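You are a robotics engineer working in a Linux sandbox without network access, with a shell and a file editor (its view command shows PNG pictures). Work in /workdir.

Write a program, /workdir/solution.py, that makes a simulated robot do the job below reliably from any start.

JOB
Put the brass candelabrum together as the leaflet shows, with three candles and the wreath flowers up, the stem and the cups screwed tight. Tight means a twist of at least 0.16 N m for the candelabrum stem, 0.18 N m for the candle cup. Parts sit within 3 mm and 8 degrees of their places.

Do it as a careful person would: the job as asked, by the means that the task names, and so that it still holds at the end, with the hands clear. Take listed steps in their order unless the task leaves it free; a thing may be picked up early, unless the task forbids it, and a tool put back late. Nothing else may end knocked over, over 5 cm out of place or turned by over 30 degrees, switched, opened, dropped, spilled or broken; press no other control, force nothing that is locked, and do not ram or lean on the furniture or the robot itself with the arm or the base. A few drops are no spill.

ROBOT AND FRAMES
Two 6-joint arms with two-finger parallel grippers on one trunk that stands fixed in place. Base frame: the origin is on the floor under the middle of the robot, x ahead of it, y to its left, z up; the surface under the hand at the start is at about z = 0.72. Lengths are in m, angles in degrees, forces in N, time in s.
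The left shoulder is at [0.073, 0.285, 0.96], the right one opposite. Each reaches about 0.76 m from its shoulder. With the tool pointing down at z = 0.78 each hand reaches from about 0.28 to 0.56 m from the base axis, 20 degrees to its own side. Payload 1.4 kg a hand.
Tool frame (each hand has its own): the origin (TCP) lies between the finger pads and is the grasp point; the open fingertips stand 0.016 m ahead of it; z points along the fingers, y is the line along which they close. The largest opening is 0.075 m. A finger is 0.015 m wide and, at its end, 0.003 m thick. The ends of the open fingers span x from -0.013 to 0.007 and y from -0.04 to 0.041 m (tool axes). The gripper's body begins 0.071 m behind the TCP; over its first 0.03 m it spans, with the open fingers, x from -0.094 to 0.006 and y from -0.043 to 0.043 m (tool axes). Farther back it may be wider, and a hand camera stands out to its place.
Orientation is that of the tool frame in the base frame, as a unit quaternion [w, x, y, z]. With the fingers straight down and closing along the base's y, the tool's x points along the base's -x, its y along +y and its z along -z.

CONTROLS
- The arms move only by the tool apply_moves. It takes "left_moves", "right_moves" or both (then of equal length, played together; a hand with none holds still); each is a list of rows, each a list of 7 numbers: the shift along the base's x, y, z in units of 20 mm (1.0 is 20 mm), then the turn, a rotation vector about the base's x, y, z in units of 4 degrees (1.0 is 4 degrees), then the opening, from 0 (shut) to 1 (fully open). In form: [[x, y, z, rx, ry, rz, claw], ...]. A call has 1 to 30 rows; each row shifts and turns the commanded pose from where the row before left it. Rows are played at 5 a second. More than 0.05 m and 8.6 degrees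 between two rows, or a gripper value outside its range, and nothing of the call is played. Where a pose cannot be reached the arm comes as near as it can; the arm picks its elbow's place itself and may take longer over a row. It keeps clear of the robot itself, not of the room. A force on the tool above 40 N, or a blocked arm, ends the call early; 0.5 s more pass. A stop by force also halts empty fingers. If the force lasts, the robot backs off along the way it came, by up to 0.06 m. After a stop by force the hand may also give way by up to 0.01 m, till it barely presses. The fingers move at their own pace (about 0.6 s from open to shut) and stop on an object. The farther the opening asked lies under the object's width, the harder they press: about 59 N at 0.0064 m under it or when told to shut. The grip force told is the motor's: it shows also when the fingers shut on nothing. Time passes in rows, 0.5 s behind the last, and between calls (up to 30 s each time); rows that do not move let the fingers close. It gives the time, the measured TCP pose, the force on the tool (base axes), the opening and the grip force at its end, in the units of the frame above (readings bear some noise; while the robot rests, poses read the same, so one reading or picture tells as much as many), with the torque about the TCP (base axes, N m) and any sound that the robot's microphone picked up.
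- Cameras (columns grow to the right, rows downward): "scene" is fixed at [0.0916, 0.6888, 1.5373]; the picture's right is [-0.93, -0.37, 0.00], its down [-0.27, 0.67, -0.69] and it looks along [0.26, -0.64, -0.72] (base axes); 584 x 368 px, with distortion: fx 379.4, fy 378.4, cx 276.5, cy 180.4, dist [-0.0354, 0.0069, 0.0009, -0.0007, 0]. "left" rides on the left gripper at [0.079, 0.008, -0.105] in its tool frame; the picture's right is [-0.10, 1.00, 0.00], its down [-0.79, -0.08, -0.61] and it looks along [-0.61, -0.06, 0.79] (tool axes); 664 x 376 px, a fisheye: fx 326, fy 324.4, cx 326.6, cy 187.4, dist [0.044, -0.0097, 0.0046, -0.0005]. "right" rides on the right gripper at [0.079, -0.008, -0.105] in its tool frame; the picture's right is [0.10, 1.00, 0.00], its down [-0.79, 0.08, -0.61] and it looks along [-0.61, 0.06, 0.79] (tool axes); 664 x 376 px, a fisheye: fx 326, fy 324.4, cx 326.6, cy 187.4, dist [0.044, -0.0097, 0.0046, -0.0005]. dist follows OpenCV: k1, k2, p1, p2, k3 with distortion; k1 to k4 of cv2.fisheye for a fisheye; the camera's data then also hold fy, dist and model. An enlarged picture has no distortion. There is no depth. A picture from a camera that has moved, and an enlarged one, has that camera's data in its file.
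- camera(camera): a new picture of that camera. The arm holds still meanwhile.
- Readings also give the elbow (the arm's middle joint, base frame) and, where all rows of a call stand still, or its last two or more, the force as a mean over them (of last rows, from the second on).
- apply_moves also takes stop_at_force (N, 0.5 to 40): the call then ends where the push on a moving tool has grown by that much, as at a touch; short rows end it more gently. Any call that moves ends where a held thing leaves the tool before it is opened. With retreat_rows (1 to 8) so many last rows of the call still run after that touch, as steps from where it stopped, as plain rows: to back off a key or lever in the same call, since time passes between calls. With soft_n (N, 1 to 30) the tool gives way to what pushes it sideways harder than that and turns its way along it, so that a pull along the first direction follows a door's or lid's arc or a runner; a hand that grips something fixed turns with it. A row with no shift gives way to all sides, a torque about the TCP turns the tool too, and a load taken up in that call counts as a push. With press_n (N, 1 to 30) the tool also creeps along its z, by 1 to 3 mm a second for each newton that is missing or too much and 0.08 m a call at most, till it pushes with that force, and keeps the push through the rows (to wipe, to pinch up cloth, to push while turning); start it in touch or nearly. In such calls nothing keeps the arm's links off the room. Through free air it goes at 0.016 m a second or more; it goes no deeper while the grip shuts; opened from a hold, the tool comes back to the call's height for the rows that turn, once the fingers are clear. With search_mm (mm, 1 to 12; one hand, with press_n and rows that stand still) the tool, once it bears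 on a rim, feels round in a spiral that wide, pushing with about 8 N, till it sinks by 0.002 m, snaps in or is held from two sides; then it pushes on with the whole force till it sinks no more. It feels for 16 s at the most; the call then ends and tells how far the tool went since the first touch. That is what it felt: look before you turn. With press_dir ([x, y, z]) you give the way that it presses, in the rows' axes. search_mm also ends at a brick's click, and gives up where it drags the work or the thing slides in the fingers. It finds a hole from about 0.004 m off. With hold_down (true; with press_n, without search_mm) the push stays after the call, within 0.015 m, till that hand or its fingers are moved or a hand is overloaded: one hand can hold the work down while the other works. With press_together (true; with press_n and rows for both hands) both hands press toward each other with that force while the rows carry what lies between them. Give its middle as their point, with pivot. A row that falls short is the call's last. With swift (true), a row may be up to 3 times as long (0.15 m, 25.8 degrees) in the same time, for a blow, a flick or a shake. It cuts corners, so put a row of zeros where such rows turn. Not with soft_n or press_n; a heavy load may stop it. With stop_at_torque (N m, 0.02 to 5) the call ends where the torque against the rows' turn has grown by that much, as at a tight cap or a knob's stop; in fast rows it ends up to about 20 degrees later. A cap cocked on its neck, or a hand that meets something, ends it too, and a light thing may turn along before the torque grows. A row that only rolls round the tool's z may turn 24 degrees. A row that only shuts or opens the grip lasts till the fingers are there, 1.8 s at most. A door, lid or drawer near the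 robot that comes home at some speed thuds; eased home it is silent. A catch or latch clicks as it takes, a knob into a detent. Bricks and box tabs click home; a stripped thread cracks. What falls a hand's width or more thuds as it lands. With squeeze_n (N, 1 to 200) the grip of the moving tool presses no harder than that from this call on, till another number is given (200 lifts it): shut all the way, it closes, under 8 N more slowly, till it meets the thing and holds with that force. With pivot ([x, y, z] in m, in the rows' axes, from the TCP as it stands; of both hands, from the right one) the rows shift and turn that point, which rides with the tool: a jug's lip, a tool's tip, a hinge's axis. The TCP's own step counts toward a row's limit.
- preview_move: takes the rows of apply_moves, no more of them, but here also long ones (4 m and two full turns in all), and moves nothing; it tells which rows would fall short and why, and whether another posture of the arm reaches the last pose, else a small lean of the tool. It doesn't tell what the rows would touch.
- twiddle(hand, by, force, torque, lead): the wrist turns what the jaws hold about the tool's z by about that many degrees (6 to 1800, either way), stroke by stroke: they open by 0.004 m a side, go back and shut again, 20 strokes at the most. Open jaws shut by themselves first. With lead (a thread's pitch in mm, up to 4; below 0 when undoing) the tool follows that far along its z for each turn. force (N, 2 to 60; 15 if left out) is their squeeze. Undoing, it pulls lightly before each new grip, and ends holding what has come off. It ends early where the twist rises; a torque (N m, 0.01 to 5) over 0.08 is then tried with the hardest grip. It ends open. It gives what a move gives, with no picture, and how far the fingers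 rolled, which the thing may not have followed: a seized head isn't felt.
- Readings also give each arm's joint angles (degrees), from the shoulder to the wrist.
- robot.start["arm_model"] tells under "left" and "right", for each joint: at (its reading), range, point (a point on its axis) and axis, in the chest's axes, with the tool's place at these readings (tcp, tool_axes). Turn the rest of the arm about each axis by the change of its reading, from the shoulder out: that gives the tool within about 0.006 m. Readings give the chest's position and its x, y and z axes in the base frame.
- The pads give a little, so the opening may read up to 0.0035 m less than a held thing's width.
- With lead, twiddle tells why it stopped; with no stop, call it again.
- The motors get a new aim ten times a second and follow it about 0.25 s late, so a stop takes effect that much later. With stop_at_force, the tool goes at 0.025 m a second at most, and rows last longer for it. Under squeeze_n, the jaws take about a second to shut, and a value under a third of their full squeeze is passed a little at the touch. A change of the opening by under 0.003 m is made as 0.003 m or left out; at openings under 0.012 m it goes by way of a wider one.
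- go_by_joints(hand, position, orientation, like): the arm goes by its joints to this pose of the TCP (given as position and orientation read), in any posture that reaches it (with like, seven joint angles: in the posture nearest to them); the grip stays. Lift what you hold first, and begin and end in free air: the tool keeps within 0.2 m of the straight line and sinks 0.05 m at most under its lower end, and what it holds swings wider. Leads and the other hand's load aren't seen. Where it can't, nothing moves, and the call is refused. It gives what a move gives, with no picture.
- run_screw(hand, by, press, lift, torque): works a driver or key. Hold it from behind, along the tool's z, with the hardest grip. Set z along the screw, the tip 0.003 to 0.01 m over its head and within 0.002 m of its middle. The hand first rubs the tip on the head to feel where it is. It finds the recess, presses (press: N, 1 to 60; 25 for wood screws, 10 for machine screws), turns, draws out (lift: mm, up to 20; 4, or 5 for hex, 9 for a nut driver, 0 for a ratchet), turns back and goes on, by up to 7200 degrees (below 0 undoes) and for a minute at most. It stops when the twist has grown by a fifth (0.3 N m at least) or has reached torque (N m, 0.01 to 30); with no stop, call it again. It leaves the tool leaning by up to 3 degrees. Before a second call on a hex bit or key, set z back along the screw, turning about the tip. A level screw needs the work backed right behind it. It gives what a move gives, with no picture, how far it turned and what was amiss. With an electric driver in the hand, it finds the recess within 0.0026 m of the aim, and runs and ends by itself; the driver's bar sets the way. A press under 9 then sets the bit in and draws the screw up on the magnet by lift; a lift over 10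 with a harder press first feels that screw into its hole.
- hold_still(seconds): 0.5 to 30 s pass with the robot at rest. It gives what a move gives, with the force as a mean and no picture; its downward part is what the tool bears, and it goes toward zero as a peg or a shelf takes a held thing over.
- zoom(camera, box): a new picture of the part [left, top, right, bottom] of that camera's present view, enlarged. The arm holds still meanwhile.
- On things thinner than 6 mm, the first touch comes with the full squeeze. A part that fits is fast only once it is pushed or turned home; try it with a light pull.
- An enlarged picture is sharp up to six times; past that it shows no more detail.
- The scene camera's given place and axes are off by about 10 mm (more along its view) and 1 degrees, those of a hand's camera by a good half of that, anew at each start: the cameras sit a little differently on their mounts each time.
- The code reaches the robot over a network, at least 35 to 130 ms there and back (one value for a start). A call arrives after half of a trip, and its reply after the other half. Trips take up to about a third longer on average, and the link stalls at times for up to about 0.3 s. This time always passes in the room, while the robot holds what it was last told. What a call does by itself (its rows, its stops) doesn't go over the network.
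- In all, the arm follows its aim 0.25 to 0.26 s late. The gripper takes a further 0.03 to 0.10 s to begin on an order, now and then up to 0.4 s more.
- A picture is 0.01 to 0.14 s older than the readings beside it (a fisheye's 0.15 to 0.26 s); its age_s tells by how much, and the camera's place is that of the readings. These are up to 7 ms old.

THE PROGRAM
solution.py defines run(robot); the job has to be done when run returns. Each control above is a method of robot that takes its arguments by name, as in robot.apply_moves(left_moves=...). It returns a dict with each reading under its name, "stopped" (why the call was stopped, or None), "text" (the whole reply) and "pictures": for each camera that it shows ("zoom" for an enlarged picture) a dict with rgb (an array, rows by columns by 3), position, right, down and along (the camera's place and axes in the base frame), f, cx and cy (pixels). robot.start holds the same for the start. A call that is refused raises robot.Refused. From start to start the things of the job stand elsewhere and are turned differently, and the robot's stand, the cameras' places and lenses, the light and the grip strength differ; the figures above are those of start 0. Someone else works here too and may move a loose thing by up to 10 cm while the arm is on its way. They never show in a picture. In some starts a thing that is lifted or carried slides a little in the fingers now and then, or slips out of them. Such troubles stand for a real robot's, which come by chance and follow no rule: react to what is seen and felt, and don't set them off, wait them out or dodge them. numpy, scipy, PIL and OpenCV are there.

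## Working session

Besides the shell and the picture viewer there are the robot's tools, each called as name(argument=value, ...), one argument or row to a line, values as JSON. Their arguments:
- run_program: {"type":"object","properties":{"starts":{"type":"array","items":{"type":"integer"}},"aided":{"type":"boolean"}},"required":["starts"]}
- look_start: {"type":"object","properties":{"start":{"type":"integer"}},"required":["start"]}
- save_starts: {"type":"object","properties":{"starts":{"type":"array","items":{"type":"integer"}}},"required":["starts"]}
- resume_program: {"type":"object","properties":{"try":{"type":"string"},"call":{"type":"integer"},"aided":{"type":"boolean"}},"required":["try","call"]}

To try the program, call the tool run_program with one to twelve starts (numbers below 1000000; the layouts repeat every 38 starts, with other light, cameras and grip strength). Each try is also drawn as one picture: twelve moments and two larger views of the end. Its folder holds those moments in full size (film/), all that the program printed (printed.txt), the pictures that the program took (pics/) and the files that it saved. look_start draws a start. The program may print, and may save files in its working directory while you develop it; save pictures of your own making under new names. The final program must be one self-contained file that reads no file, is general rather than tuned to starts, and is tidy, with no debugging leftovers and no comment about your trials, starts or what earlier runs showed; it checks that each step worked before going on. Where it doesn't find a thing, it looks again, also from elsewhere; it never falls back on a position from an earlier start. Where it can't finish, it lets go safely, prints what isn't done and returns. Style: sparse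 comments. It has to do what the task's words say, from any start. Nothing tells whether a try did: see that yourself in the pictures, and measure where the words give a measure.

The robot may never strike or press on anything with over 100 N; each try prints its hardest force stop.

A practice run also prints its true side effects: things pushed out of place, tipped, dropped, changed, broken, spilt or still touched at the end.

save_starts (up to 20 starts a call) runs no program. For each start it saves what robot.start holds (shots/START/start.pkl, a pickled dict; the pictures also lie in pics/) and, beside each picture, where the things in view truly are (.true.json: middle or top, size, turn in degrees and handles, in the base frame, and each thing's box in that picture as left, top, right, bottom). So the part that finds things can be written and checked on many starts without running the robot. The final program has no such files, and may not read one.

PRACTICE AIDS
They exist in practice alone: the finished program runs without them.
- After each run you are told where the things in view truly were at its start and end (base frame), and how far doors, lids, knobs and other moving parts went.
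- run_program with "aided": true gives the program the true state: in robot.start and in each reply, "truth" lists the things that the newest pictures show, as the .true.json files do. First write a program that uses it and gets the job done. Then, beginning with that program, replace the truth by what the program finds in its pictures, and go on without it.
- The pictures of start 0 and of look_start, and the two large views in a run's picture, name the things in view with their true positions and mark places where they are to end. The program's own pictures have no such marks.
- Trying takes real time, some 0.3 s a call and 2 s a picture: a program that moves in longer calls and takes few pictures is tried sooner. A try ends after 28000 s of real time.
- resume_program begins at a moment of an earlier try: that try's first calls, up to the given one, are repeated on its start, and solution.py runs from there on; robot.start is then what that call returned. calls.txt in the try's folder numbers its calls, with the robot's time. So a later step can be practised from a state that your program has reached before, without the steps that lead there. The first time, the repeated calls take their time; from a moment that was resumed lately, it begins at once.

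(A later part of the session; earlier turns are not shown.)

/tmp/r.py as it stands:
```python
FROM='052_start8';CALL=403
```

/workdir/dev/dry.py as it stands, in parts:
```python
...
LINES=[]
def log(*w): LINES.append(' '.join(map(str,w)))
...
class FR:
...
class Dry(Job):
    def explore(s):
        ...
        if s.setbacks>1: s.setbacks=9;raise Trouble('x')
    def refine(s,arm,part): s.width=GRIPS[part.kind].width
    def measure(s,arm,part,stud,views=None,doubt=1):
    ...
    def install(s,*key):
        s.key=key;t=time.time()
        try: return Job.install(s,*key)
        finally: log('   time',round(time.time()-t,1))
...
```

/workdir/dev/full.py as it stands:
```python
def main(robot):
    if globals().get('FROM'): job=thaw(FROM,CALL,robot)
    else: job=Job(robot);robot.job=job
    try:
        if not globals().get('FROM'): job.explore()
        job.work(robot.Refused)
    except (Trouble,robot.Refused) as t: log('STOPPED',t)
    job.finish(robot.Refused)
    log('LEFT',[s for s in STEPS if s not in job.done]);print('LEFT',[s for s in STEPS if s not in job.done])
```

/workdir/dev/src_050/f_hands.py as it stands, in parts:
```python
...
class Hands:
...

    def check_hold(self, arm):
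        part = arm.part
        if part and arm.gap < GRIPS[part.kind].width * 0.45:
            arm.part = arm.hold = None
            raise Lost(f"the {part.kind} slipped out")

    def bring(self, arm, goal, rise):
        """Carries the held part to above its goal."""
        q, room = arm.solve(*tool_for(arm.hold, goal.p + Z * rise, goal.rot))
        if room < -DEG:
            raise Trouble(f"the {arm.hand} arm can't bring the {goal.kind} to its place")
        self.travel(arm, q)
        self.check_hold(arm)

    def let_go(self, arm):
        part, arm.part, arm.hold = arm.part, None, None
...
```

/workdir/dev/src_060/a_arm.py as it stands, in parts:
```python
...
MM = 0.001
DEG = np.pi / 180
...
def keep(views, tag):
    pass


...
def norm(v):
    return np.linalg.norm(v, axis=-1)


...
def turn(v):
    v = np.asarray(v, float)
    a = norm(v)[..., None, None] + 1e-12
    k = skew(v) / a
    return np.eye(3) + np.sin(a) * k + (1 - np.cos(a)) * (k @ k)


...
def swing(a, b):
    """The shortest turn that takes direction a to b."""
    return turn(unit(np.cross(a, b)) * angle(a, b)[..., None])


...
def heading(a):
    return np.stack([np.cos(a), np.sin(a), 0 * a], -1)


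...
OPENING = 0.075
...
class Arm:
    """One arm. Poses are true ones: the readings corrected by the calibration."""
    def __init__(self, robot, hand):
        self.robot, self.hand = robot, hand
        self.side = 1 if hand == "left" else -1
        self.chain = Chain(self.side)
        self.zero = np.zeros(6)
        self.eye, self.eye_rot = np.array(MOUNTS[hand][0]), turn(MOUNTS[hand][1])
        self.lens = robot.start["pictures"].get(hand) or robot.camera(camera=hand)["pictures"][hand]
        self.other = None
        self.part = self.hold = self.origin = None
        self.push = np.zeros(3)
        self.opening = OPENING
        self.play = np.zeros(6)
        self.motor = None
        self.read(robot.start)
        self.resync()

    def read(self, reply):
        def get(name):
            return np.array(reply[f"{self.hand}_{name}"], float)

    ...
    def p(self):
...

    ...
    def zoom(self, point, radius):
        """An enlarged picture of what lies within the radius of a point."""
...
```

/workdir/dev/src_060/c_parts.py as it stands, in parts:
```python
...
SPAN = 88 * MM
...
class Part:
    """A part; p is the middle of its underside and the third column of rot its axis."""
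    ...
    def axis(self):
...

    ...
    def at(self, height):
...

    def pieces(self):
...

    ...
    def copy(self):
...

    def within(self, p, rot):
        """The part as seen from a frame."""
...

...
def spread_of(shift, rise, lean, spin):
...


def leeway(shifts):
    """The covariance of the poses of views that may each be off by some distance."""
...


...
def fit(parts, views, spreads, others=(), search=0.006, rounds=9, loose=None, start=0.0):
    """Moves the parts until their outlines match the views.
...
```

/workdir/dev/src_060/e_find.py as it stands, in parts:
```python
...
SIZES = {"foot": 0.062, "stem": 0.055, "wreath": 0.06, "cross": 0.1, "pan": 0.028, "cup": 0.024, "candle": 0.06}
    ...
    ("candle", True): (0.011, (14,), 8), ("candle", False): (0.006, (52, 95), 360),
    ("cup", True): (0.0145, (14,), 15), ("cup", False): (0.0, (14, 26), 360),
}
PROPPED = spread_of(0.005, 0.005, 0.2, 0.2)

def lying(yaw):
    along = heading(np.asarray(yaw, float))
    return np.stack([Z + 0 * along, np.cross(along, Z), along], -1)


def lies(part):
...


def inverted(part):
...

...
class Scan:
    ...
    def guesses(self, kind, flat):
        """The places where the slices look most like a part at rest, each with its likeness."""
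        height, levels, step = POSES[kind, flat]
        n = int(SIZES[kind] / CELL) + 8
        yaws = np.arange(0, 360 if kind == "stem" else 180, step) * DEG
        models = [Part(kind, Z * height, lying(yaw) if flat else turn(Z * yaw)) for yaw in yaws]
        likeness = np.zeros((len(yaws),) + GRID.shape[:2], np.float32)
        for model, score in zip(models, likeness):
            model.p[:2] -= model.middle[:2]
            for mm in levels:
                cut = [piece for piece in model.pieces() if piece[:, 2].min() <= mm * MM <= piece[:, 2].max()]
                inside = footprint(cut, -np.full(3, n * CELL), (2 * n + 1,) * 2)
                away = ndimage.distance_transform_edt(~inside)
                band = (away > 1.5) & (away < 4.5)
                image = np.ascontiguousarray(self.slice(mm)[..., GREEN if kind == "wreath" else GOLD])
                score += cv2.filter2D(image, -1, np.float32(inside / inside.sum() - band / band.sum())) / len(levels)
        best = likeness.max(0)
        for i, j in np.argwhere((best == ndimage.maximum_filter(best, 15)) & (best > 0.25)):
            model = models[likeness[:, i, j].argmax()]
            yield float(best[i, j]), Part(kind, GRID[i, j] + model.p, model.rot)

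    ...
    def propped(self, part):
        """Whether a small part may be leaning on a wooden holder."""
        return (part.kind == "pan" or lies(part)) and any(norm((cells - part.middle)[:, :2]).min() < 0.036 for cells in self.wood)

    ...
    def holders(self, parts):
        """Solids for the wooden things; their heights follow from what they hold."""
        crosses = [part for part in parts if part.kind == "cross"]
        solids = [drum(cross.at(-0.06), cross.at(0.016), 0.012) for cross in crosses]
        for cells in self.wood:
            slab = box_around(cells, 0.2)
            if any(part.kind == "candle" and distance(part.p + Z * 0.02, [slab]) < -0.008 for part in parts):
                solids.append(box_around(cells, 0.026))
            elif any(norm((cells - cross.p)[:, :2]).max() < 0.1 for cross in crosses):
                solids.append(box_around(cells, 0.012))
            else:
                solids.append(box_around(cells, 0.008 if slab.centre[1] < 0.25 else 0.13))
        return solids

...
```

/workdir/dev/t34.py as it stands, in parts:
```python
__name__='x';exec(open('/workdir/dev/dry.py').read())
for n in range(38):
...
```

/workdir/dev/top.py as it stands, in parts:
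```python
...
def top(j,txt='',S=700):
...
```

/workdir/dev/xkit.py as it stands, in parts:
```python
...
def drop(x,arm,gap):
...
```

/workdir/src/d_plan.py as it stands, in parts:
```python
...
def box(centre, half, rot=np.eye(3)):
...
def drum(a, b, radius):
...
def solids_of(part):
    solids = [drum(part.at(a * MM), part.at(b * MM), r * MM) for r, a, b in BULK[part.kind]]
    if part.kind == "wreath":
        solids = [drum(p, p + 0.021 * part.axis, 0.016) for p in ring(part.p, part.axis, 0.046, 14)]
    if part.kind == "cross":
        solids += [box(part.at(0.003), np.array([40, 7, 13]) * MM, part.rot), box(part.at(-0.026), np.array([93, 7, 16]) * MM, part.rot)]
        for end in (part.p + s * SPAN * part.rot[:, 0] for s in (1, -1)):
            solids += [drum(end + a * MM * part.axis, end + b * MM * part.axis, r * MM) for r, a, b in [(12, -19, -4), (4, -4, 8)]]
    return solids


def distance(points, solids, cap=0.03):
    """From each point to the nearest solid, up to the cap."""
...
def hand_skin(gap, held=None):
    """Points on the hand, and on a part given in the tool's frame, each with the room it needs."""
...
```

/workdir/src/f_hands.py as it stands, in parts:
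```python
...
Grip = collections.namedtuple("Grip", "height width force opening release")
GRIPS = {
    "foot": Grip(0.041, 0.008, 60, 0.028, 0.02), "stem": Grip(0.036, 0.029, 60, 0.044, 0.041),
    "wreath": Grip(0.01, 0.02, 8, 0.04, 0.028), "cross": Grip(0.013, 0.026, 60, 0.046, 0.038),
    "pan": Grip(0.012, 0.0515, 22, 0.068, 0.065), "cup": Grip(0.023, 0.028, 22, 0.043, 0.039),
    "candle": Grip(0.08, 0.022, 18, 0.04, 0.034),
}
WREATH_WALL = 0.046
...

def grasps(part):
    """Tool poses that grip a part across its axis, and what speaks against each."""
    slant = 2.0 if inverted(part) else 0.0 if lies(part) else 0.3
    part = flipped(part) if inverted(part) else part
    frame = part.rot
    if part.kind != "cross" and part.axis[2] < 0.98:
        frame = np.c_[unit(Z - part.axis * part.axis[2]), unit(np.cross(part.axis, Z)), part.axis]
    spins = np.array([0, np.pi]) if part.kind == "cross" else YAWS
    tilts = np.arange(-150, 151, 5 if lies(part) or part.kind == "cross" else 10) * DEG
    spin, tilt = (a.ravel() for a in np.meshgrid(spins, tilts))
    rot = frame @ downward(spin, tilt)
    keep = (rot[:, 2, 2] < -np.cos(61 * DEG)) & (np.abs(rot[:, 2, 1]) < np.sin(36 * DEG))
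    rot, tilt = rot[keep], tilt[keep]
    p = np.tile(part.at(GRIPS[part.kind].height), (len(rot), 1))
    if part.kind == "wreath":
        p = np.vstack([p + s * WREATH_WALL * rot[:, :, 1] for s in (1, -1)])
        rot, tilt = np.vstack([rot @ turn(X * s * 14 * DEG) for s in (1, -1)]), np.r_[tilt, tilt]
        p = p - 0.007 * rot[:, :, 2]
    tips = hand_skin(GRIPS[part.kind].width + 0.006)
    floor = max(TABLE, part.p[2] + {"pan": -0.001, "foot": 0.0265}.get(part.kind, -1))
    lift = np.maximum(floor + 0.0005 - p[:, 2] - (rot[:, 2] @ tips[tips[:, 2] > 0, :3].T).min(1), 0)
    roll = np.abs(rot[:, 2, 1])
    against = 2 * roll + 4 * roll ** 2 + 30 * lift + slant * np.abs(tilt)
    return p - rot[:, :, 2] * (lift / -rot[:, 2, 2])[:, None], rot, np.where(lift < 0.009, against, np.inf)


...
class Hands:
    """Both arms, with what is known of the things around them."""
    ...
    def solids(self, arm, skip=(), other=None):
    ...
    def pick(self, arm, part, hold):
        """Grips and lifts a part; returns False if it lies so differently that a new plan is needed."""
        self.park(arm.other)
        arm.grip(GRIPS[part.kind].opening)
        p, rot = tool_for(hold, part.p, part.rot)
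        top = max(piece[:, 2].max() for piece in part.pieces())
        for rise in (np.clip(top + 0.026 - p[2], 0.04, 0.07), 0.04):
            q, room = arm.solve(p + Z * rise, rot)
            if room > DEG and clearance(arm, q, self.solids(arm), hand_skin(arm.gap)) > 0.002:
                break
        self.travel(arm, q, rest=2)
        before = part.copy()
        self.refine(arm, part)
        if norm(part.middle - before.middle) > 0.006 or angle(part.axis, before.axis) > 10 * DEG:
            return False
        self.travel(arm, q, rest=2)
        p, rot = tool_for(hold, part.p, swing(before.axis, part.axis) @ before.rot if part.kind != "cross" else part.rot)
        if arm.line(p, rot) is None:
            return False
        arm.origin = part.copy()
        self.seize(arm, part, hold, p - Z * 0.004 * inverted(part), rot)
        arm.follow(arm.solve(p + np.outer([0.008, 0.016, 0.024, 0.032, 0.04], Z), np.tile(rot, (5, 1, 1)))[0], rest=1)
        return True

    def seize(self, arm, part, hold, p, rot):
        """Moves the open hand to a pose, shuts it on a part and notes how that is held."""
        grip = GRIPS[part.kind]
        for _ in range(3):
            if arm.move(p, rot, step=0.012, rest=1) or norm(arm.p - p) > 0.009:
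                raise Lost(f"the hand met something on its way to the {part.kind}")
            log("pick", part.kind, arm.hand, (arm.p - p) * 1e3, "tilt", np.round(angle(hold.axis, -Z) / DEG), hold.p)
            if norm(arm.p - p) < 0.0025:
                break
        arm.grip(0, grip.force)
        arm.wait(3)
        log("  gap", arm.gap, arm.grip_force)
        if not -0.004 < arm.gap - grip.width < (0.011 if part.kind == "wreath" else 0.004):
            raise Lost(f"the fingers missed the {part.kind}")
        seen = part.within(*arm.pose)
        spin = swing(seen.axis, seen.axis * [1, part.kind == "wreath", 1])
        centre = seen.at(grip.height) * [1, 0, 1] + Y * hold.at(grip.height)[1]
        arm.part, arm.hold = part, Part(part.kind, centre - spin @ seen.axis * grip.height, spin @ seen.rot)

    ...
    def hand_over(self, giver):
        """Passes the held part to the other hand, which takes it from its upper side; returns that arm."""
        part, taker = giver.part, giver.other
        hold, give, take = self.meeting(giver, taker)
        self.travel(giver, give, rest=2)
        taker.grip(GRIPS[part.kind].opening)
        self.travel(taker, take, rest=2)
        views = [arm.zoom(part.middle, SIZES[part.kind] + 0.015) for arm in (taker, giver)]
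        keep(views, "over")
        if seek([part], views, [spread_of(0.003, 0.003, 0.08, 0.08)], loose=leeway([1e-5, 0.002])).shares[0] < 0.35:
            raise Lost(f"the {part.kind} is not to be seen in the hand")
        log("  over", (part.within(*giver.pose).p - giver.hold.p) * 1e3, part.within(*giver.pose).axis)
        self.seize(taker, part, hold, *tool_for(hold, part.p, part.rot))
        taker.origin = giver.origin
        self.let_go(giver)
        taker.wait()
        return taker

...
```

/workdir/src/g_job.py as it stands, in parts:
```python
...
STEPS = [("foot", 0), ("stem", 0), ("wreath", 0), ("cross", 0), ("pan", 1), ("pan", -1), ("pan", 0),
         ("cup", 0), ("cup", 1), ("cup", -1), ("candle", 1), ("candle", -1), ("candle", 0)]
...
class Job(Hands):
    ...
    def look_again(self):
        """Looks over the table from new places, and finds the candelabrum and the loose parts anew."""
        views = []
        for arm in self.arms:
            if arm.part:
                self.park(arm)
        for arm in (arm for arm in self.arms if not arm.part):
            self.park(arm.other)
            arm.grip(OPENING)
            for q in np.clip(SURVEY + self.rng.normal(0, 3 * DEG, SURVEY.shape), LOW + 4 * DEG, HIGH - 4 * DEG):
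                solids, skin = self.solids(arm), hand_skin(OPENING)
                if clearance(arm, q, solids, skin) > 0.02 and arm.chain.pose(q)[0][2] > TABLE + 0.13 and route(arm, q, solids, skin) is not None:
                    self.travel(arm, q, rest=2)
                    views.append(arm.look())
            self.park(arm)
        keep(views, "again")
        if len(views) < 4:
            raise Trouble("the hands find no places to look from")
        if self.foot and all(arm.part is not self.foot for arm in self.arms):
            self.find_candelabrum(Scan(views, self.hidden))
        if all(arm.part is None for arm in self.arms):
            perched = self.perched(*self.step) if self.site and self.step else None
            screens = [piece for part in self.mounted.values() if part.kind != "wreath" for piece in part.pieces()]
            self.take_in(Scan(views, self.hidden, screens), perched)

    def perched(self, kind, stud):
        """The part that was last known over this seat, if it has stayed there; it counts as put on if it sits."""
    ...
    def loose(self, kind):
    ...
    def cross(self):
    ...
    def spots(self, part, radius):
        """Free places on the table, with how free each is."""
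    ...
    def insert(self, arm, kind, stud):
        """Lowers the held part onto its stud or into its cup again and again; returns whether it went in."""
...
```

```bash
cd /workdir && grep -n "GRIPS\[" src/*.py | cut -c1-170; cat dev/t32.py; cat dev/ed.py; cat dev/build.py; cat dev/devkit.py
```

```text
src/a_arm.py:240:        if part and ("left the tool" in str(reply["stopped"]) or self.gap < GRIPS[part.kind].width * 0.45):
src/f_hands.py:30:    p = np.tile(part.at(GRIPS[part.kind].height), (len(rot), 1))
src/f_hands.py:35:    tips = hand_skin(GRIPS[part.kind].width + 0.006)
src/f_hands.py:105:            cost = rate(arm, tool_p, tool_rot, self.solids(arm, other=PARK), hand_skin(GRIPS[part.kind].opening), against, most=1000)
src/f_hands.py:115:            cost = rate(arm, *tools, self.solids(arm, [part], PARK), hand_skin(GRIPS[part.kind].release), before, rise)
src/f_hands.py:124:        skin = hand_skin(GRIPS[part.kind].opening)
src/f_hands.py:152:        arm.grip(GRIPS[part.kind].opening)
src/f_hands.py:175:        grip = GRIPS[part.kind]
src/f_hands.py:206:            free = clearance(taker, take[:, j], self.solids(taker, [part], give[j]), hand_skin(GRIPS[part.kind].opening))
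src/f_hands.py:220:        taker.grip(GRIPS[part.kind].opening)
src/f_hands.py:243:        arm.grip(max(GRIPS[part.kind].release, arm.gap + 0.008))
src/g_job.py:340:        cost = rate(arm, *tool_for(arm.hold, p, rot), self.solids(arm, other=PARK), hand_skin(GRIPS[kind].release) - [0, 0, 0, 0.002], extra, rise)
src/g_job.py:362:        k = rate(arm, *tool_for(arm.hold, places, rots), self.solids(arm, other=PARK), hand_skin(GRIPS[part.kind].opening), extra).argmin()
src/g_job.py:373:        skin = hand_skin(GRIPS[part.kind].opening)
import sys;ARGS=sys.argv[1:];sys.argv=['','']
exec(open('dev/t29.py').read().split("for r in")[0])
def report(parts,start):
    T=[t for t in lay.truth(start%38) if t['name'] in KINDS];mid=lambda p:p.at({'cross':-.011,'candle':.0575,'wreath':.0105}.get(p.kind,p.height/2))
    pairs=[]
    for t in T:
        P=[p for p in parts if p.kind==KINDS[t['name']] and norm(mid(p)-t['centre'])<.035]
        if P: pairs.append((t,P[0]))
        else: print('   MISSING',t['name'],t['centre'])
    for p in parts:
        if all(p is not q for _,q in pairs): print('   FALSE',p.kind,p.middle)
    a=np.array([t['centre'] for t,_ in pairs]);b=np.array([mid(p) for _,p in pairs]);c=a.mean(0)
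    J=np.vstack([[[1,0,-(p-c)[1]],[0,1,(p-c)[0]]] for p in a]);x=np.linalg.lstsq(J,(b-a)[:,:2].ravel(),rcond=None)[0];e=b-a;e[:,:2]-=(J@x).reshape(-1,2)
    print('   offset',np.round(x[:2]*1e3,1),round(x[2]/DEG,2),'rms',np.round(np.sqrt((e**2).mean(0))*1e3,1))
    for (t,p),k in zip(pairs,e):
        tilt=angle(p.axis,Z)/DEG;yaw=np.arctan2(*p.axis[1::-1])/DEG+(180 if p.kind=='cup' else 0) if t['tilt']>60 else np.arctan2(*p.rot[1::-1,0])/DEG
        dy=wrap((yaw-t['yaw'])*DEG*(1+(p.kind=='cross')))/DEG if t['tilt']>60 or p.kind=='cross' else 0
        if norm(k)>.002 or abs(tilt-t['tilt'])>3 or abs(dy)>4 or t['tilt'] not in(0,90): print('     ',p.kind,np.round(k*1e3,1),'tilt',round(tilt),t['tilt'],'dyaw',round(dy))
if __name__!='lib':
  for r in ARGS or ['042_start%d'%k for k in (0,2,4,6,7,8)]:
    V,hid,arms=fresh(r);cal,E_,C_=pickle.load(open(rundir(r)+'/ba.pkl','rb'))
    for h,a in arms.items(): a.zero,a.eye,a.eye_rot=cal[h]
    for v in V: v.place(arms[v.hand])
    t=time.time();sc=Scan(V,hid,doubt=.002);P=[p for p in sc.parts(COUNTS) if p.kind!='wreath' and not(sc.propped(p) and p.kind=='pan')]
    print(r,len(P));recalibrate(arms,V,P,E_,C_)
    Q=[p.copy() for p in P];fit(Q,V,[np.array(at_rest(p))*[1,1,20,1,1,1] for p in Q],rounds=5,search=.003,loose=leeway([3e-4]*28));print('   free z',[(p.kind[:3],round(float(q.p[2]-p.p[2])*1e3,1)) for p,q in zip(P,Q)])
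    sc=Scan(V,hid);parts=sc.parts(COUNTS);print('  ',round(time.time()-t),'s',np.round(sc.near_edge(),3));report(parts,int(r.split('start')[1]))
    pickle.dump(({h:(a.zero,a.eye,a.eye_rot) for h,a in arms.items()},[(p.kind,p.p,p.rot) for p in parts]),open(rundir(r)+'/found.pkl','wb'))
def sub(p,a,b):
    p='/workdir/src/'+p+'.py' if '/' not in p else p
    s=open(p).read();assert s.count(a)==1,(p,s.count(a),a);open(p,'w').write(s.replace(a,b))

def cut(f,a,b,new):
    p=f'/workdir/src/{f}.py';s=open(p).read();assert s.count(a)==1,a;i=s.index(a);j=s.index(b,i);open(p,'w').write(s[:i]+new+s[j:])
import sys,glob
src=''.join(open(f).read() for f in sorted(glob.glob('/workdir/src/*.py')))
if len(sys.argv)>1:
    src+='\n\n'+open('/workdir/dev/devkit.py').read()
    for f in sys.argv[1:]:
        if f!='dev': src+='\n\n'+open(f).read()
open('/workdir/solution.py','w').write(src)
compile(src,'solution.py','exec')
import sys, pickle, os
np.set_printoptions(precision=4, suppress=True, linewidth=150)
LOGF = open("log.txt", "w", buffering=1)
VIEWF = [open("views00.pkl", "wb")]
def log(*w): print(*w, file=LOGF)
def keep(views, tag=""):
    for v in views:
        d = {k: x for k, x in v.__dict__.items() if not k.startswith('_')}; d['tag'] = tag; d['call'] = ROBOT.n
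        d['rgb'] = cv2.imencode('.png', v.rgb)[1]
        if VIEWF[-1].tell() > 3e7: VIEWF.append(open(f"views{len(VIEWF):02d}.pkl", "wb"))
        pickle.dump(d, VIEWF[-1]); VIEWF[-1].flush()
def save_cal(arms, name):
    pickle.dump({h: (a.zero, a.eye, a.eye_rot) for h, a in arms.items()}, open(f"/workdir/dev/cal_{name}.pkl", "wb"))
def load_cal(arms, name):
    for h, c in pickle.load(open(f"/workdir/dev/cal_{name}.pkl", "rb")).items():
        arms[h].zero, arms[h].eye, arms[h].eye_rot = c
def truth(robot, name=None):
    return [t for t in robot.camera(camera="scene")["truth"] if name is None or name in t["name"]]
```

```bash
cd /workdir && cat > /tmp/e.py <<'E'
import sys; sys.path.insert(0,'dev'); from ed import *
sub('g_job','if self.site and self.step else None','if self.done and self.step else None')
# the grip in use
sub('a_arm','self.gap < GRIPS[part.kind].width * 0.45','self.gap < self.clamp.width * 0.45')
sub('a_arm','self.part = self.hold = self.origin = None','self.part = self.hold = self.clamp = self.origin = None')
sub('f_hands','''    "candle": Grip(0.08, 0.022, 18, 0.04, 0.034),
''','''    "candle": Grip(0.08, 0.022, 18, 0.04, 0.034), "branch": Grip(0.0, 0.009, 60, 0.026, 0.02),
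''')
sub('f_hands','''def grasps(part):
    """Tool poses that grip a part across its axis, and what speaks against each."""
''','''def grip_of(part):
    return GRIPS["branch" if part.kind == "cross" and lies(part) else part.kind]


def grasps(part):
    """Tool poses that grip a part across its axis, or a fallen cross arm by a branch, and what speaks against each."""
    if part.kind == "cross" and lies(part):
        branches = [Part("branch", part.p + part.rot @ [s * 0.0365, 0, -0.013], part.rot @ turn(-Y * s * 15 * DEG), part.shape) for s in (1, -1)]
        return [np.concatenate(a) for a in zip(*map(grasps, branches))]
''')
sub('f_hands','hand_skin(GRIPS[part.kind].opening), against, most=1000)','hand_skin(grip_of(part).opening), against, most=1000)')
sub('f_hands','hand_skin(GRIPS[part.kind].release), before','hand_skin(grip_of(part).release), before')
sub('f_hands','skin = hand_skin(GRIPS[part.kind].opening)','skin = hand_skin(grip_of(part).opening)')
sub('f_hands','        arm.grip(GRIPS[part.kind].opening)','        arm.grip(grip_of(part).opening)')
sub('f_hands','''self.seize(arm, part, hold, p - Z * 0.004 * inverted(part), rot)''','''self.seize(arm, part, grip_of(part), hold, p - Z * 0.004 * inverted(part), rot)''')
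sub('f_hands','''self.seize(taker, part, hold,''','''self.seize(taker, part, GRIPS[part.kind], hold,''')
sub('f_hands','''    def seize(self, arm, part, hold, p, rot):
        """Moves the open hand to a pose, shuts it on a part and notes how that is held."""
        grip = GRIPS[part.kind]
''','''    def check_hold(self, arm):
        """Notes it if the held candle has slid down between the fingers."""
        candle = arm.part
        views = [arm.zoom(candle.at(0.03), 0.07)]
        keep(views, "hold")
        trials = [Part(candle.kind, candle.at(-slide), candle.rot) for slide in np.arange(0, 0.031, 0.006)]
        scores = np.array([fit([trial], views, [spread_of(0.0015, 0.003, 0.03, 1e-3)], loose=leeway([1e-5])).shares[0] for trial in trials])
        log("  hold", np.round(scores, 2), [round((candle.p - k.p)[2] * 1e3) for k in trials])
        if scores.max() > max(scores[0] + 0.06, 0.6):
            candle.p = candle.at((trials[scores.argmax()].p - candle.p) @ candle.axis)
            arm.hold = candle.within(*arm.pose)

    def seize(self, arm, part, grip, hold, p, rot):
        """Moves the open hand to a pose, shuts it on a part and notes how that is held."""
''')
sub('f_hands','''np.tile(rot, (5, 1, 1)))[0], rest=1)
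''','''np.tile(rot, (5, 1, 1)))[0], rest=1)
        if part.kind == "candle" and not lies(part):
            self.check_hold(arm)
''')
sub('f_hands','''        spin = swing(seen.axis, seen.axis * [1, part.kind == "wreath", 1])''','''        spin = swing(seen.axis, seen.axis * [1, 0, 1] + Y * (seen if part.kind == "wreath" else hold).axis[1])''')
sub('f_hands','''        arm.part, arm.hold = part, Part(''','''        arm.part, arm.clamp, arm.hold = part, grip, Part(''')
sub('f_hands','max(GRIPS[part.kind].release, arm.gap + 0.008)','max(arm.clamp.release, arm.gap + 0.008)')
sub('g_job','hand_skin(GRIPS[kind].release)','hand_skin(arm.clamp.release)')
sub('g_job','hand_skin(GRIPS[part.kind].opening), extra).argmin()','hand_skin(arm.clamp.opening), extra).argmin()')
# lying cross
sub('e_find','''("cup", False): (0.0, (14, 26), 360),
''','''("cup", False): (0.0, (14, 26), 360), ("cross", True): (0.013, (8, 14), 6),
''')
sub('e_find','''def lying(yaw):
    along = heading(np.asarray(yaw, float))
    return np.stack([Z + 0 * along, np.cross(along, Z), along], -1)''','''def lying(yaw, kind=None):
    rot = turn(Z * yaw) @ np.array([Z, -Y, X])
    return rot @ turn(Y * 13 * DEG) @ turn(Z * 90 * DEG) if kind == "cross" else rot''')
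sub('e_find','''360 if kind == "stem" else 180, step) * DEG''','''360 if flat and kind in ("stem", "cross") else 180, step) * DEG''')
sub('e_find','lying(yaw) if flat else','lying(yaw, kind) if flat else')
sub('e_find','''.min() < 0.036 for cells in self.wood)''','''.min() < SIZES[part.kind] + 0.008 for cells in self.wood)''')
sub('e_find','''"""Whether a small part may be''','''"""Whether a low part may be''')
sub('e_find','''if part.kind == "cross"]
''','''if part.kind == "cross" and not lies(part)]
''')
sub('d_plan','''        solids += [box(part.at(0.003), np.array([40, 7, 13]) * MM, part.rot), box(part.at(-0.026), np.array([93, 7, 16]) * MM, part.rot)]
        for end in (part.p + s * SPAN * part.rot[:, 0] for s in (1, -1)):
            solids += [drum(end + a * MM * part.axis, end + b * MM * part.axis, r * MM) for r, a, b in [(12, -19, -4), (4, -4, 8)]]
''','''        bends = np.array([(12, 11), (30, 10), (42, -34), (88, -37), (88, -19), (88, -4), (88, 8)]) * MM
        for branch in (part.p + bends * [s, 1] @ part.rot[:, ::2].T for s in (1, -1)):
            solids += [drum(a, b, r * MM) for a, b, r in zip(branch, branch[1:], (7, 7, 7, 7, 12, 4))]
''')
E
python3 /tmp/e.py
cat > /tmp/a.py <<'E'
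import sys;sys.argv=['','q'];__name__='x';exec(open('dev/dry.py').read())
rng=np.random.default_rng(1)
Dry.check_hold=lambda s,a:None
for n in range(0,24,2):
    LINES.clear();JOB=Dry(FR(n));JOB.n=n;JOB.explore()
    for st in STEPS[:3]: JOB.install(*st);JOB.done.add(st)
    c=JOB.loose('cross')[0];sp,_=JOB.spots(c,.04);sp=sp[np.argsort(norm(sp-c.p))[:300]]
    for _ in range(200):
        c.p=sp[rng.integers(len(sp))]+Z*.013;c.rot=lying(rng.uniform(0,7),'cross')
        if distance(np.vstack(c.pieces()),JOB.solids(JOB.arms[0],[c])).min()>0: break
    def refine(s,arm,part): s.width=grip_of(part).width
    Dry.refine=refine;LINES.clear();p=c.p.copy();t=time.time();err='';low=np.vstack(c.pieces())[:,2].min()
    try: JOB.install('cross',0)
    except Exception as e: err=repr(e)
    print(n,np.round(p,2),round(low,4),[l[:110] for l in LINES if l.startswith(('plan','restage','pick cross','  meeting'))],err,round(time.time()-t),flush=True)
E
sed -i 's/^    def refine(s,arm,part): s.width=GRIPS\[part.kind\].width/    def refine(s,arm,part): s.width=grip_of(part).width\n    def check_hold(s,arm): pass/' dev/dry.py; python3 /tmp/a.py
```

```text
0 [0.27 0.3  0.73] 0.72 ['plan cross 0 [np.float64(3.32)] left (array([ 0.427, -0.04 ,  0.817]), array([0., 0., 1.]))', 'pick cross left [-0. -0.  0.] tilt 67.0 [-0.0232  0.031   0.007 ]']  2
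2 [0.3  0.27 0.73] 0.72 ['plan cross 0 [np.float64(2.74)] left (array([ 0.332, -0.065,  0.817]), array([0., 0., 1.]))', 'pick cross left [-0.  0.  0.] tilt 67.0 [ 0.0232 -0.031   0.0075]']  1
4 [0.26 0.29 0.73] 0.72 ['plan cross 0 [np.float64(3.94)] left (array([0.347, 0.   , 0.817]), array([0., 0., 1.]))', 'pick cross left [-0. -0.  0.] tilt 65.0 [ 0.025  -0.0293  0.0138]']  1
6 [0.29 0.33 0.73] 0.72 ['plan cross 0 [np.float64(11.75)] left (array([0.447, 0.03 , 0.817]), array([0., 0., 1.]))', 'pick cross left [-0. -0.  0.] tilt 72.0 [ 0.0247 -0.0266  0.0237]']  1
8 [0.33 0.29 0.73] 0.72 ['plan cross 0 [np.float64(2.88)] left (array([ 0.33 , -0.024,  0.817]), array([0., 0., 1.]))', 'pick cross left [-0. -0.  0.] tilt 60.0 [-0.0253  0.0293  0.0114]']  1
10 [0.49 0.36 0.73] 0.72 ['plan cross 0 [np.float64(1.72)] left (array([ 0.347, -0.05 ,  0.817]), array([0., 0., 1.]))', 'pick cross left [ 0. -0.  0.] tilt 67.0 [-0.0232 -0.031   0.007 ]']  3
12 [0.25 0.39 0.73] 0.72 ['plan cross 0 [np.float64(2.97)] left (array([ 0.384, -0.026,  0.817]), array([0., 0., 1.]))', 'pick cross left [-0. -0.  0.] tilt 72.0 [ 0.0232 -0.031   0.0089]']  2
14 [0.34 0.34 0.73] 0.72 ['plan cross 0 [np.float64(2.75)] left (array([0.367, 0.   , 0.817]), array([0., 0., 1.]))', 'pick cross left [-0. -0.  0.] tilt 60.0 [ 0.02   -0.0318 -0.0019]']  2
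16 [0.3  0.29 0.73] 0.72 ['plan cross 0 [np.float64(2.88)] left (array([0.327, 0.06 , 0.817]), array([0., 0., 1.]))', 'pick cross left [-0. -0.  0.] tilt 62.0 [-0.0231  0.031   0.0052]']  2
18 [0.3  0.38 0.73] 0.72 ['plan cross 0 [np.float64(3.26)] left (array([ 0.327, -0.08 ,  0.817]), array([0., 0., 1.]))', 'pick cross left [-0. -0.  0.] tilt 68.0 [ 0.0184  0.0317 -0.004 ]']  1
20 [0.47 0.2  0.73] 0.72 ['plan cross 0 [np.float64(2.28)] left (array([ 0.337, -0.03 ,  0.817]), array([0., 0., 1.]))', 'pick cross left [-0. -0.  0.] tilt 62.0 [-0.0231 -0.031   0.0052]']  1
22 [0.42 0.29 0.73] 0.72 ['plan cross 0 [np.float64(3.44)] left (array([0.337, 0.08 , 0.817]), array([0., 0., 1.]))', 'pick cross left [ 0. -0.  0.] tilt 62.0 [-0.0231  0.031   0.0052]']  2
```

```bash
cd /workdir && cat > dev/drop.py <<'E'
# fault injection: DROPS = {kind: which pick of that kind}, UNTIL = number of steps
_send,_seize=Arm.send,Hands.seize
PICKS=collections.Counter();FUSE={}
def seize(self,arm,part,*a):
    _seize(self,arm,part,*a);PICKS[part.kind]+=1
    if PICKS[part.kind] in DROPS.get(part.kind,()): FUSE[arm.hand]=int(np.random.default_rng().integers(3,7 if part.kind=='foot' else 15))
def send(self,rows,**o):
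    if self.hand in FUSE and self.part:
        k=FUSE[self.hand];FUSE[self.hand]-=len(rows)
        if k<=len(rows):
            del FUSE[self.hand];log('DROP',self.part.kind,k)
            rows=rows[:k-1]+[[*r[:6],min((self.gap+.014)/OPENING,1)] for r in (rows+[[0]*7]*4)[k-1:k+2]+[[0]*7]*2]+[[0]*7]*4
            part=self.part;_send(self,rows,**o);log('DROP failed');return None
    return _send(self,rows,**o)
Arm.send,Hands.seize=send,seize
del STEPS[UNTIL:]
if UNTIL<13: Job.inspect=lambda s:None
E
echo "DROPS={'foot':(1,),'stem':(1,),'wreath':(1,),'cross':(1,)};UNTIL=4" > /tmp/r.py; python3 dev/build.py dev/jkit.py dev/full.py /tmp/r.py dev/drop.py
```

```text
(no output)
```

run_program(
  starts=[13,17,18,19,20,21],
  aided=true,
)

```text
start 13: the program ran to its end; ended at 1613 s after 746 calls; force stops 0; side effects: none; picture: runs/062_start13/film.png
truly, at the start (base frame, m): candelabrum foot middle [0.477, 0.238, 0.738], turned 0.0 degrees; box wreath middle [0.659, 0.165, 0.73], turned -161.0 degrees; cross arm middle [0.56, 0.487, 0.771], turned 10.0 degrees; drip pan middle [0.372, 0.092, 0.726], turned -41.0 degrees; table candle middle [0.604, -0.051, 0.783], turned -79.0 degrees; drip pan middle [0.36, -0.078, 0.726], turned 34.0 degrees; table candle middle [0.618, -0.124, 0.783], turned -79.0 degrees; drip pan middle [0.383, -0.233, 0.726], turned 127.0 degrees; table candle middle [0.632, -0.198, 0.783], turned -79.0 degrees; candelabrum stem middle [0.469, 0.399, 0.734], turned -1.0 degrees; candle cup middle [0.527, 0.066, 0.734], turned 98.0 degrees; candle cup middle [0.485, -0.348, 0.734], turned 139.0 degrees; candle cup middle [0.571, -0.324, 0.734], turned -39.0 degrees; drip pan board middle [0.46, -0.195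, 0.731], turned -90.0 degrees; candle block middle [0.618, -0.124, 0.733], turned -79.0 degrees; branch stand middle [0.56, 0.487, 0.759], turned -80.0 degrees
truly, at the end (base frame, m): candelabrum foot middle [0.422, -0.003, 0.738], turned -29.0 degrees; box wreath middle [0.424, -0.004, 0.736], turned 125.0 degrees; cross arm middle [0.559, 0.487, 0.784], turned 9.0 degrees; drip pan middle [0.471, 0.298, 0.726], turned -26.0 degrees; table candle middle [0.604, -0.051, 0.783], turned -79.0 degrees; drip pan middle [0.373, -0.335, 0.726], turned 7.0 degrees; table candle middle [0.618, -0.124, 0.783], turned -79.0 degrees; drip pan middle [0.383, -0.233, 0.726], turned 127.0 degrees; table candle middle [0.632, -0.198, 0.783], turned -79.0 degrees; candelabrum stem middle [0.422, -0.003, 0.796], turned -79.0 degrees; candle cup middle [0.36, 0.246, 0.734], turned 55.0 degrees; candle cup middle [0.485, -0.348, 0.734], turned 139.0 degrees; candle cup middle [0.571, -0.324, 0.734], turned -39.0 degrees; fork middle [0.296, -0.551, 0.766], turned 0.0 degrees; drip pan board middle [0.46, -0.195, 0.731], turned -90.0 degrees; branch stand middle [0.559, 0.486, 0.759], turned -80.0 degrees
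LEFT [('cross', 0)]

start 17: the program ran to its end; ended at 1665 s after 747 calls; force stops 0; side effects: none; picture: runs/062_start17/film.png
truly, at the start (base frame, m): candelabrum foot middle [0.52, 0.001, 0.738], turned -82.0 degrees; box wreath middle [0.35, 0.222, 0.73], turned -42.0 degrees; cross arm middle [0.394, 0.37, 0.771], turned -5.0 degrees; drip pan middle [0.54, -0.148, 0.726], turned 138.0 degrees; table candle middle [0.529, -0.259, 0.783], turned -75.0 degrees; drip pan middle [0.302, 0.017, 0.726], turned -34.0 degrees; table candle middle [0.548, -0.331, 0.783], turned -75.0 degrees; drip pan middle [0.293, -0.403, 0.726], turned -126.0 degrees; table candle middle [0.568, -0.404, 0.783], turned -75.0 degrees; candelabrum stem middle [0.373, 0.047, 0.734], turned -128.0 degrees; candle cup middle [0.422, -0.342, 0.734], turned -107.0 degrees; candle cup middle [0.431, -0.167, 0.734], turned 42.0 degrees; candle cup middle [0.298, -0.134, 0.734], turned 84.0 degrees; fork middle [0.195, -0.651, 0.766], turned 0.0 degrees; drip pan board middle [0.357, -0.293, 0.731], turned -90.0 degrees; soup plate middle [0.238, -0.848, 0.784], turned -109.0 degrees
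truly, at the end (base frame, m): candelabrum foot middle [0.363, -0.067, 0.746], turned -77.0 degrees; box wreath middle [0.352, 0.225, 0.73], turned -42.0 degrees; cross arm middle [0.394, 0.37, 0.771], turned -5.0 degrees; drip pan middle [0.54, -0.148, 0.726], turned 138.0 degrees; table candle middle [0.529, -0.259, 0.783], turned -75.0 degrees; drip pan middle [0.315, -0.077, 0.728], turned -23.0 degrees; table candle middle [0.548, -0.331, 0.783], turned -75.0 degrees; drip pan middle [0.293, -0.403, 0.726], turned -126.0 degrees; table candle middle [0.568, -0.404, 0.783], turned -75.0 degrees; candelabrum stem middle [0.371, -0.066, 0.807], turned -114.0 degrees; candle cup middle [0.422, -0.342, 0.734], turned -107.0 degrees; candle cup middle [0.477, -0.386, 0.735], turned -158.0 degrees; candle cup middle [0.452, 0.154, 0.735], turned 58.0 degrees; grooved post middle [0.37, 0.52, 0.784], turned 0.0 degrees; drip pan board middle [0.357, -0.293, 0.731], turned -90.0 degrees; branch stand middle [0.394, 0.37, 0.759], turned -95.0 degrees
LEFT [('stem', 0), ('wreath', 0), ('cross', 0)]

start 18: the program ran to its end; ended at 1268 s after 583 calls; force stops 0; side effects: none; picture: runs/062_start18/film.png
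truly, at the start (base frame, m): candelabrum foot middle [0.438, -0.094, 0.738], turned 179.0 degrees; box wreath middle [0.394, 0.058, 0.73], turned 92.0 degrees; cross arm middle [0.482, 0.315, 0.771], turned -2.0 degrees; drip pan middle [0.301, -0.426, 0.726], turned 176.0 degrees; table candle middle [0.558, -0.229, 0.783], turned -90.0 degrees; drip pan middle [0.431, -0.404, 0.726], turned 76.0 degrees; table candle middle [0.558, -0.304, 0.783], turned -90.0 degrees; drip pan middle [0.362, -0.509, 0.726], turned -108.0 degrees; table candle middle [0.558, -0.379, 0.783], turned -90.0 degrees; candelabrum stem middle [0.549, 0.166, 0.734], turned 163.0 degrees; candle cup middle [0.3, -0.202, 0.734], turned 120.0 degrees; candle cup middle [0.566, -0.119, 0.734], turned -125.0 degrees; candle cup middle [0.57, -0.461, 0.734], turned -105.0 degrees; drip pan board middle [0.36, -0.345, 0.731], turned -90.0 degrees; candle block middle [0.558, -0.304, 0.733], turned -90.0 degrees; branch stand middle [0.482, 0.315, 0.759], turned -92.0 degrees
truly, at the end (base frame, m): candelabrum foot middle [0.341, -0.079, 0.738], turned 179.0 degrees; box wreath middle [0.343, -0.08, 0.736], turned 145.0 degrees; cross arm middle [0.341, -0.079, 0.806], turned 68.0 degrees; drip pan middle [0.301, -0.426, 0.726], turned 176.0 degrees; table candle middle [0.558, -0.229, 0.783], turned -90.0 degrees; drip pan middle [0.431, -0.404, 0.726], turned 76.0 degrees; table candle middle [0.558, -0.304, 0.783], turned -90.0 degrees; drip pan middle [0.362, -0.509, 0.726], turned -108.0 degrees; table candle middle [0.558, -0.379, 0.783], turned -90.0 degrees; candelabrum stem middle [0.341, -0.079, 0.796], turned 26.0 degrees; candle cup middle [0.359, 0.211, 0.735], turned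 -93.0 degrees; candle cup middle [0.566, -0.119, 0.734], turned -125.0 degrees; candle cup middle [0.57, -0.461, 0.734], turned -105.0 degrees; grooved post middle [0.37, 0.47, 0.784], turned 0.0 degrees; grooved post middle [0.37, 0.53, 0.784], turned 90.0 degrees; drip pan board middle [0.36, -0.345, 0.731], turned -90.0 degrees
LEFT []

start 19: the program ran to its end; ended at 1156 s after 533 calls; force stops 0; side effects: none; picture: runs/062_start19/film.png
truly, at the start (base frame, m): candelabrum foot middle [0.392, -0.137, 0.738], turned -89.0 degrees; box wreath middle [0.353, 0.054, 0.73], turned 14.0 degrees; cross arm middle [0.365, 0.32, 0.771], turned 10.0 degrees; drip pan middle [0.426, -0.433, 0.726], turned 139.0 degrees; table candle middle [0.545, -0.302, 0.783], turned -80.0 degrees; drip pan middle [0.327, -0.489, 0.729], turned -178.0 degrees; table candle middle [0.558, -0.376, 0.783], turned -80.0 degrees; drip pan middle [0.274, -0.269, 0.726], turned -112.0 degrees; table candle middle [0.572, -0.45, 0.783], turned -80.0 degrees; candelabrum stem middle [0.493, 0.111, 0.734], turned -138.0 degrees; candle cup middle [0.514, -0.093, 0.734], turned 168.0 degrees; candle cup middle [0.265, -0.396, 0.734], turned -65.0 degrees; candle cup middle [0.464, -0.328, 0.734], turned 146.0 degrees; grooved post middle [0.37, 0.47, 0.784], turned 0.0 degrees; side pane middle [0.472, 0.488, 0.775], turned -90.0 degrees; grooved post middle [0.37, 0.53, 0.784], turned 90.0 degrees
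truly, at the end (base frame, m): candelabrum foot middle [0.316, -0.096, 0.738], turned -59.0 degrees; box wreath middle [0.315, -0.094, 0.736], turned 40.0 degrees; cross arm middle [0.317, -0.096, 0.806], turned -100.0 degrees; drip pan middle [0.426, -0.433, 0.726], turned 139.0 degrees; table candle middle [0.545, -0.302, 0.783], turned -80.0 degrees; drip pan middle [0.327, -0.489, 0.729], turned -178.0 degrees; table candle middle [0.558, -0.376, 0.783], turned -80.0 degrees; drip pan middle [0.274, -0.269, 0.726], turned -112.0 degrees; table candle middle [0.572, -0.45, 0.783], turned -80.0 degrees; candelabrum stem middle [0.316, -0.096, 0.796], turned -21.0 degrees; candle cup middle [0.355, 0.178, 0.735], turned -85.0 degrees; candle cup middle [0.265, -0.396, 0.734], turned -65.0 degrees; candle cup middle [0.464, -0.328, 0.734], turned 146.0 degrees; grooved post middle [0.37, 0.47, 0.784], turned 0.0 degrees; grooved post middle [0.37, 0.53, 0.784], turned 90.0 degrees; drip pan board middle [0.352, -0.359, 0.731], turned -89.0 degrees
LEFT []

start 20: the program ran to its end; ended at 1664 s after 760 calls; force stops 0; side effects: none; picture: runs/062_start20/film.png
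truly, at the start (base frame, m): candelabrum foot middle [0.41, -0.022, 0.738], turned 142.0 degrees; box wreath middle [0.415, 0.209, 0.73], turned -81.0 degrees; cross arm middle [0.438, 0.42, 0.771], turned 16.0 degrees; drip pan middle [0.426, -0.415, 0.726], turned 8.0 degrees; table candle middle [0.483, -0.184, 0.783], turned -85.0 degrees; drip pan middle [0.216, -0.163, 0.726], turned -10.0 degrees; table candle middle [0.489, -0.259, 0.783], turned -85.0 degrees; drip pan middle [0.214, -0.335, 0.726], turned 45.0 degrees; table candle middle [0.494, -0.334, 0.783], turned -85.0 degrees; candelabrum stem middle [0.533, 0.11, 0.734], turned -93.0 degrees; candle cup middle [0.535, -0.031, 0.734], turned 120.0 degrees; candle cup middle [0.375, -0.308, 0.734], turned 180.0 degrees; candle cup middle [0.223, 0.044, 0.734], turned 160.0 degrees; drip pan board middle [0.31, -0.245, 0.731], turned -90.0 degrees; candle block middle [0.489, -0.259, 0.733], turned -85.0 degrees; rattle leaflet middle [0.671, -0.21, 0.853], turned 90.0 degrees
truly, at the end (base frame, m): candelabrum foot middle [0.331, -0.029, 0.738], turned 142.0 degrees; box wreath middle [0.332, -0.028, 0.736], turned -69.0 degrees; cross arm middle [0.439, 0.416, 0.736], turned 18.0 degrees; drip pan middle [0.426, -0.415, 0.726], turned 8.0 degrees; table candle middle [0.483, -0.184, 0.783], turned -85.0 degrees; drip pan middle [0.379, 0.168, 0.726], turned -71.0 degrees; table candle middle [0.489, -0.259, 0.783], turned -85.0 degrees; drip pan middle [0.214, -0.335, 0.726], turned 45.0 degrees; table candle middle [0.494, -0.334, 0.783], turned -85.0 degrees; candelabrum stem middle [0.331, -0.029, 0.796], turned -71.0 degrees; candle cup middle [0.535, -0.031, 0.734], turned 120.0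 degrees; candle cup middle [0.375, -0.308, 0.734], turned 180.0 degrees; candle cup middle [0.305, 0.266, 0.735], turned -100.0 degrees; grooved post middle [0.32, 0.57, 0.784], turned 0.0 degrees; drip pan board middle [0.31, -0.245, 0.731], turned -90.0 degrees; fork middle [0.146, -0.601, 0.766], turned 0.0 degrees
LEFT [('cross', 0)]

start 21: the program ran to its end; ended at 1600 s after 779 calls; force stops 0; side effects: none; picture: runs/062_start21/film.png
truly, at the start (base frame, m): candelabrum foot middle [0.516, 0.109, 0.738], turned 86.0 degrees; box wreath middle [0.414, 0.295, 0.73], turned 9.0 degrees; cross arm middle [0.444, 0.439, 0.771], turned 8.0 degrees; drip pan middle [0.371, 0.015, 0.726], turned -121.0 degrees; table candle middle [0.611, -0.094, 0.783], turned -89.0 degrees; drip pan middle [0.319, -0.093, 0.726], turned -154.0 degrees; table candle middle [0.612, -0.169, 0.783], turned -89.0 degrees; drip pan middle [0.313, -0.215, 0.726], turned 69.0 degrees; table candle middle [0.613, -0.244, 0.783], turned -89.0 degrees; candelabrum stem middle [0.579, 0.293, 0.734], turned -34.0 degrees; candle cup middle [0.392, 0.167, 0.734], turned -69.0 degrees; candle cup middle [0.494, -0.007, 0.734], turned 122.0 degrees; candle cup middle [0.598, -0.033, 0.734], turned -177.0 degrees; drip pan board middle [0.41, -0.145, 0.731], turned -90.0 degrees; branch stand middle [0.444, 0.439, 0.759], turned -82.0 degrees; candle block middle [0.612, -0.169, 0.733], turned -89.0 degrees
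truly, at the end (base frame, m): candelabrum foot middle [0.44, 0.082, 0.738], turned 86.0 degrees; box wreath middle [0.44, 0.083, 0.736], turned 21.0 degrees; cross arm middle [0.437, 0.439, 0.742], turned 9.0 degrees; drip pan middle [0.315, 0.35, 0.726], turned -143.0 degrees; table candle middle [0.611, -0.094, 0.783], turned -89.0 degrees; drip pan middle [0.319, -0.093, 0.726], turned -154.0 degrees; table candle middle [0.612, -0.169, 0.783], turned -89.0 degrees; drip pan middle [0.313, -0.215, 0.726], turned 69.0 degrees; table candle middle [0.613, -0.244, 0.783], turned -89.0 degrees; candelabrum stem middle [0.44, 0.082, 0.796], turned 43.0 degrees; candle cup middle [0.358, -0.329, 0.735], turned 71.0 degrees; candle cup middle [0.48, -0.084, 0.735], turned -172.0 degrees; candle cup middle [0.453, -0.321, 0.735], turned -104.0 degrees; fork middle [0.246, -0.501, 0.766], turned 0.0 degrees; branch stand middle [0.44, 0.448, 0.759], turned -83.0 degrees; soup plate middle [0.288, -0.697, 0.784], turned -109.0 degrees
LEFT [('cross', 0)]
```

```bash
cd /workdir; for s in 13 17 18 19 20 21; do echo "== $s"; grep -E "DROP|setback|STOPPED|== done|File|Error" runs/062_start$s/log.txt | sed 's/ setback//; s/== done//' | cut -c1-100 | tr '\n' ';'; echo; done
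```

```text
== 13
[67] DROP foot 4;[68] !! ('foot', 0) the foot slipped out;[147]  ('foot', 0);[197] DROP stem 8;[198] !! ('stem', 0) the stem slipped out;[343]  ('stem', 0);[358] DROP wreath 7;[359] !! ('wreath', 0) the wreath slipped out;[455]  ('wreath', 0);[464] DROP cross 5;[465] !! ('cross', 0) the cross slipped out;[536] !! ('cross', 0) no loose cross is to be seen;[605] !! ('cross', 0) no loose cross is to be seen;[674] !! ('cross', 0) no loose cross is to be seen;[743] !! ('cross', 0) no loose cross is to be seen;[743] STOPPED no loose cross is to be seen;
== 17
[75] DROP foot 3;[76] !! ('foot', 0) the foot slipped out;[158] !! ('foot', 0) the foot slipped out;[254] !! ('foot', 0) the foot is not where it was;[324]  ('foot', 0);[361] DROP stem 6;[362] !! ('stem', 0) the stem slipped out;[469] !! ('stem', 0) the candelabrum is not where it was;[579] !! ('stem', 0) the stem is not on its stud;[661] !! ('stem', 0) no loose stem is to be seen;[744] !! ('stem', 0) no loose stem is to be seen;[744] STOPPED no loose stem is to be seen;
== 18
[75] DROP foot 6;[76] !! ('foot', 0) the foot slipped out;[168]  ('foot', 0);[190] DROP stem 3;[191] !! ('stem', 0) the stem slipped out;[348]  ('stem', 0);[356] DROP wreath 4;[357] !! ('wreath', 0) the wreath slipped out;[467]  ('wreath', 0);[475] DROP cross 6;[476] !! ('cross', 0) the cross slipped out;[578]  ('cross', 0);
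== 19
[67] DROP foot 4;[68] !! ('foot', 0) the foot slipped out;[161]  ('foot', 0);[180] DROP stem 5;[181] !! ('stem', 0) the stem slipped out;[309]  ('stem', 0);[318] DROP wreath 3;[319] !! ('wreath', 0) the wreath slipped out;[412]  ('wreath', 0);[420] DROP cross 4;[421] !! ('cross', 0) the cross slipped out;[528]  ('cross', 0);
== 20
[75] DROP foot 3;[76] !! ('foot', 0) the foot slipped out;[163]  ('foot', 0);[191] DROP stem 7;[192] !! ('stem', 0) the stem slipped out;[338]  ('stem', 0);[345] DROP wreath 6;[346] !! ('wreath', 0) the wreath slipped out;[441]  ('wreath', 0);[463] DROP cross 2;[464] !! ('cross', 0) the cross slipped out;[542] !! ('cross', 0) neither hand can bring a cross to its place;[619] !! ('cross', 0) neither hand can bring a cross to its place;[687] !! ('cross', 0) neither hand can bring a cross to its place;[757] !! ('cross', 0) neither hand can bring a cross to its place;[757] STOPPED neither hand can bring a cross to its place;
== 21
[66] DROP foot 4;[67] !! ('foot', 0) the foot slipped out;[145]  ('foot', 0);[188] !! ('stem', 0) the cup is not where it was;[260] DROP stem 1;[261] !! ('stem', 0) the stem slipped out;[411]  ('stem', 0);[420] DROP wreath 4;[421] !! ('wreath', 0) the wreath slipped out;[513]  ('wreath', 0);[521] DROP cross 2;[522] !! ('cross', 0) the cross slipped out;[582] !! ('cross', 0) neither hand can bring a cross to its place;[644] !! ('cross', 0) no loose cross is to be seen;[706] !! ('cross', 0) no loose cross is to be seen;[775] !! ('cross', 0) no loose cross is to be seen;[775] STOPPED no loose cross is to be seen;
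```

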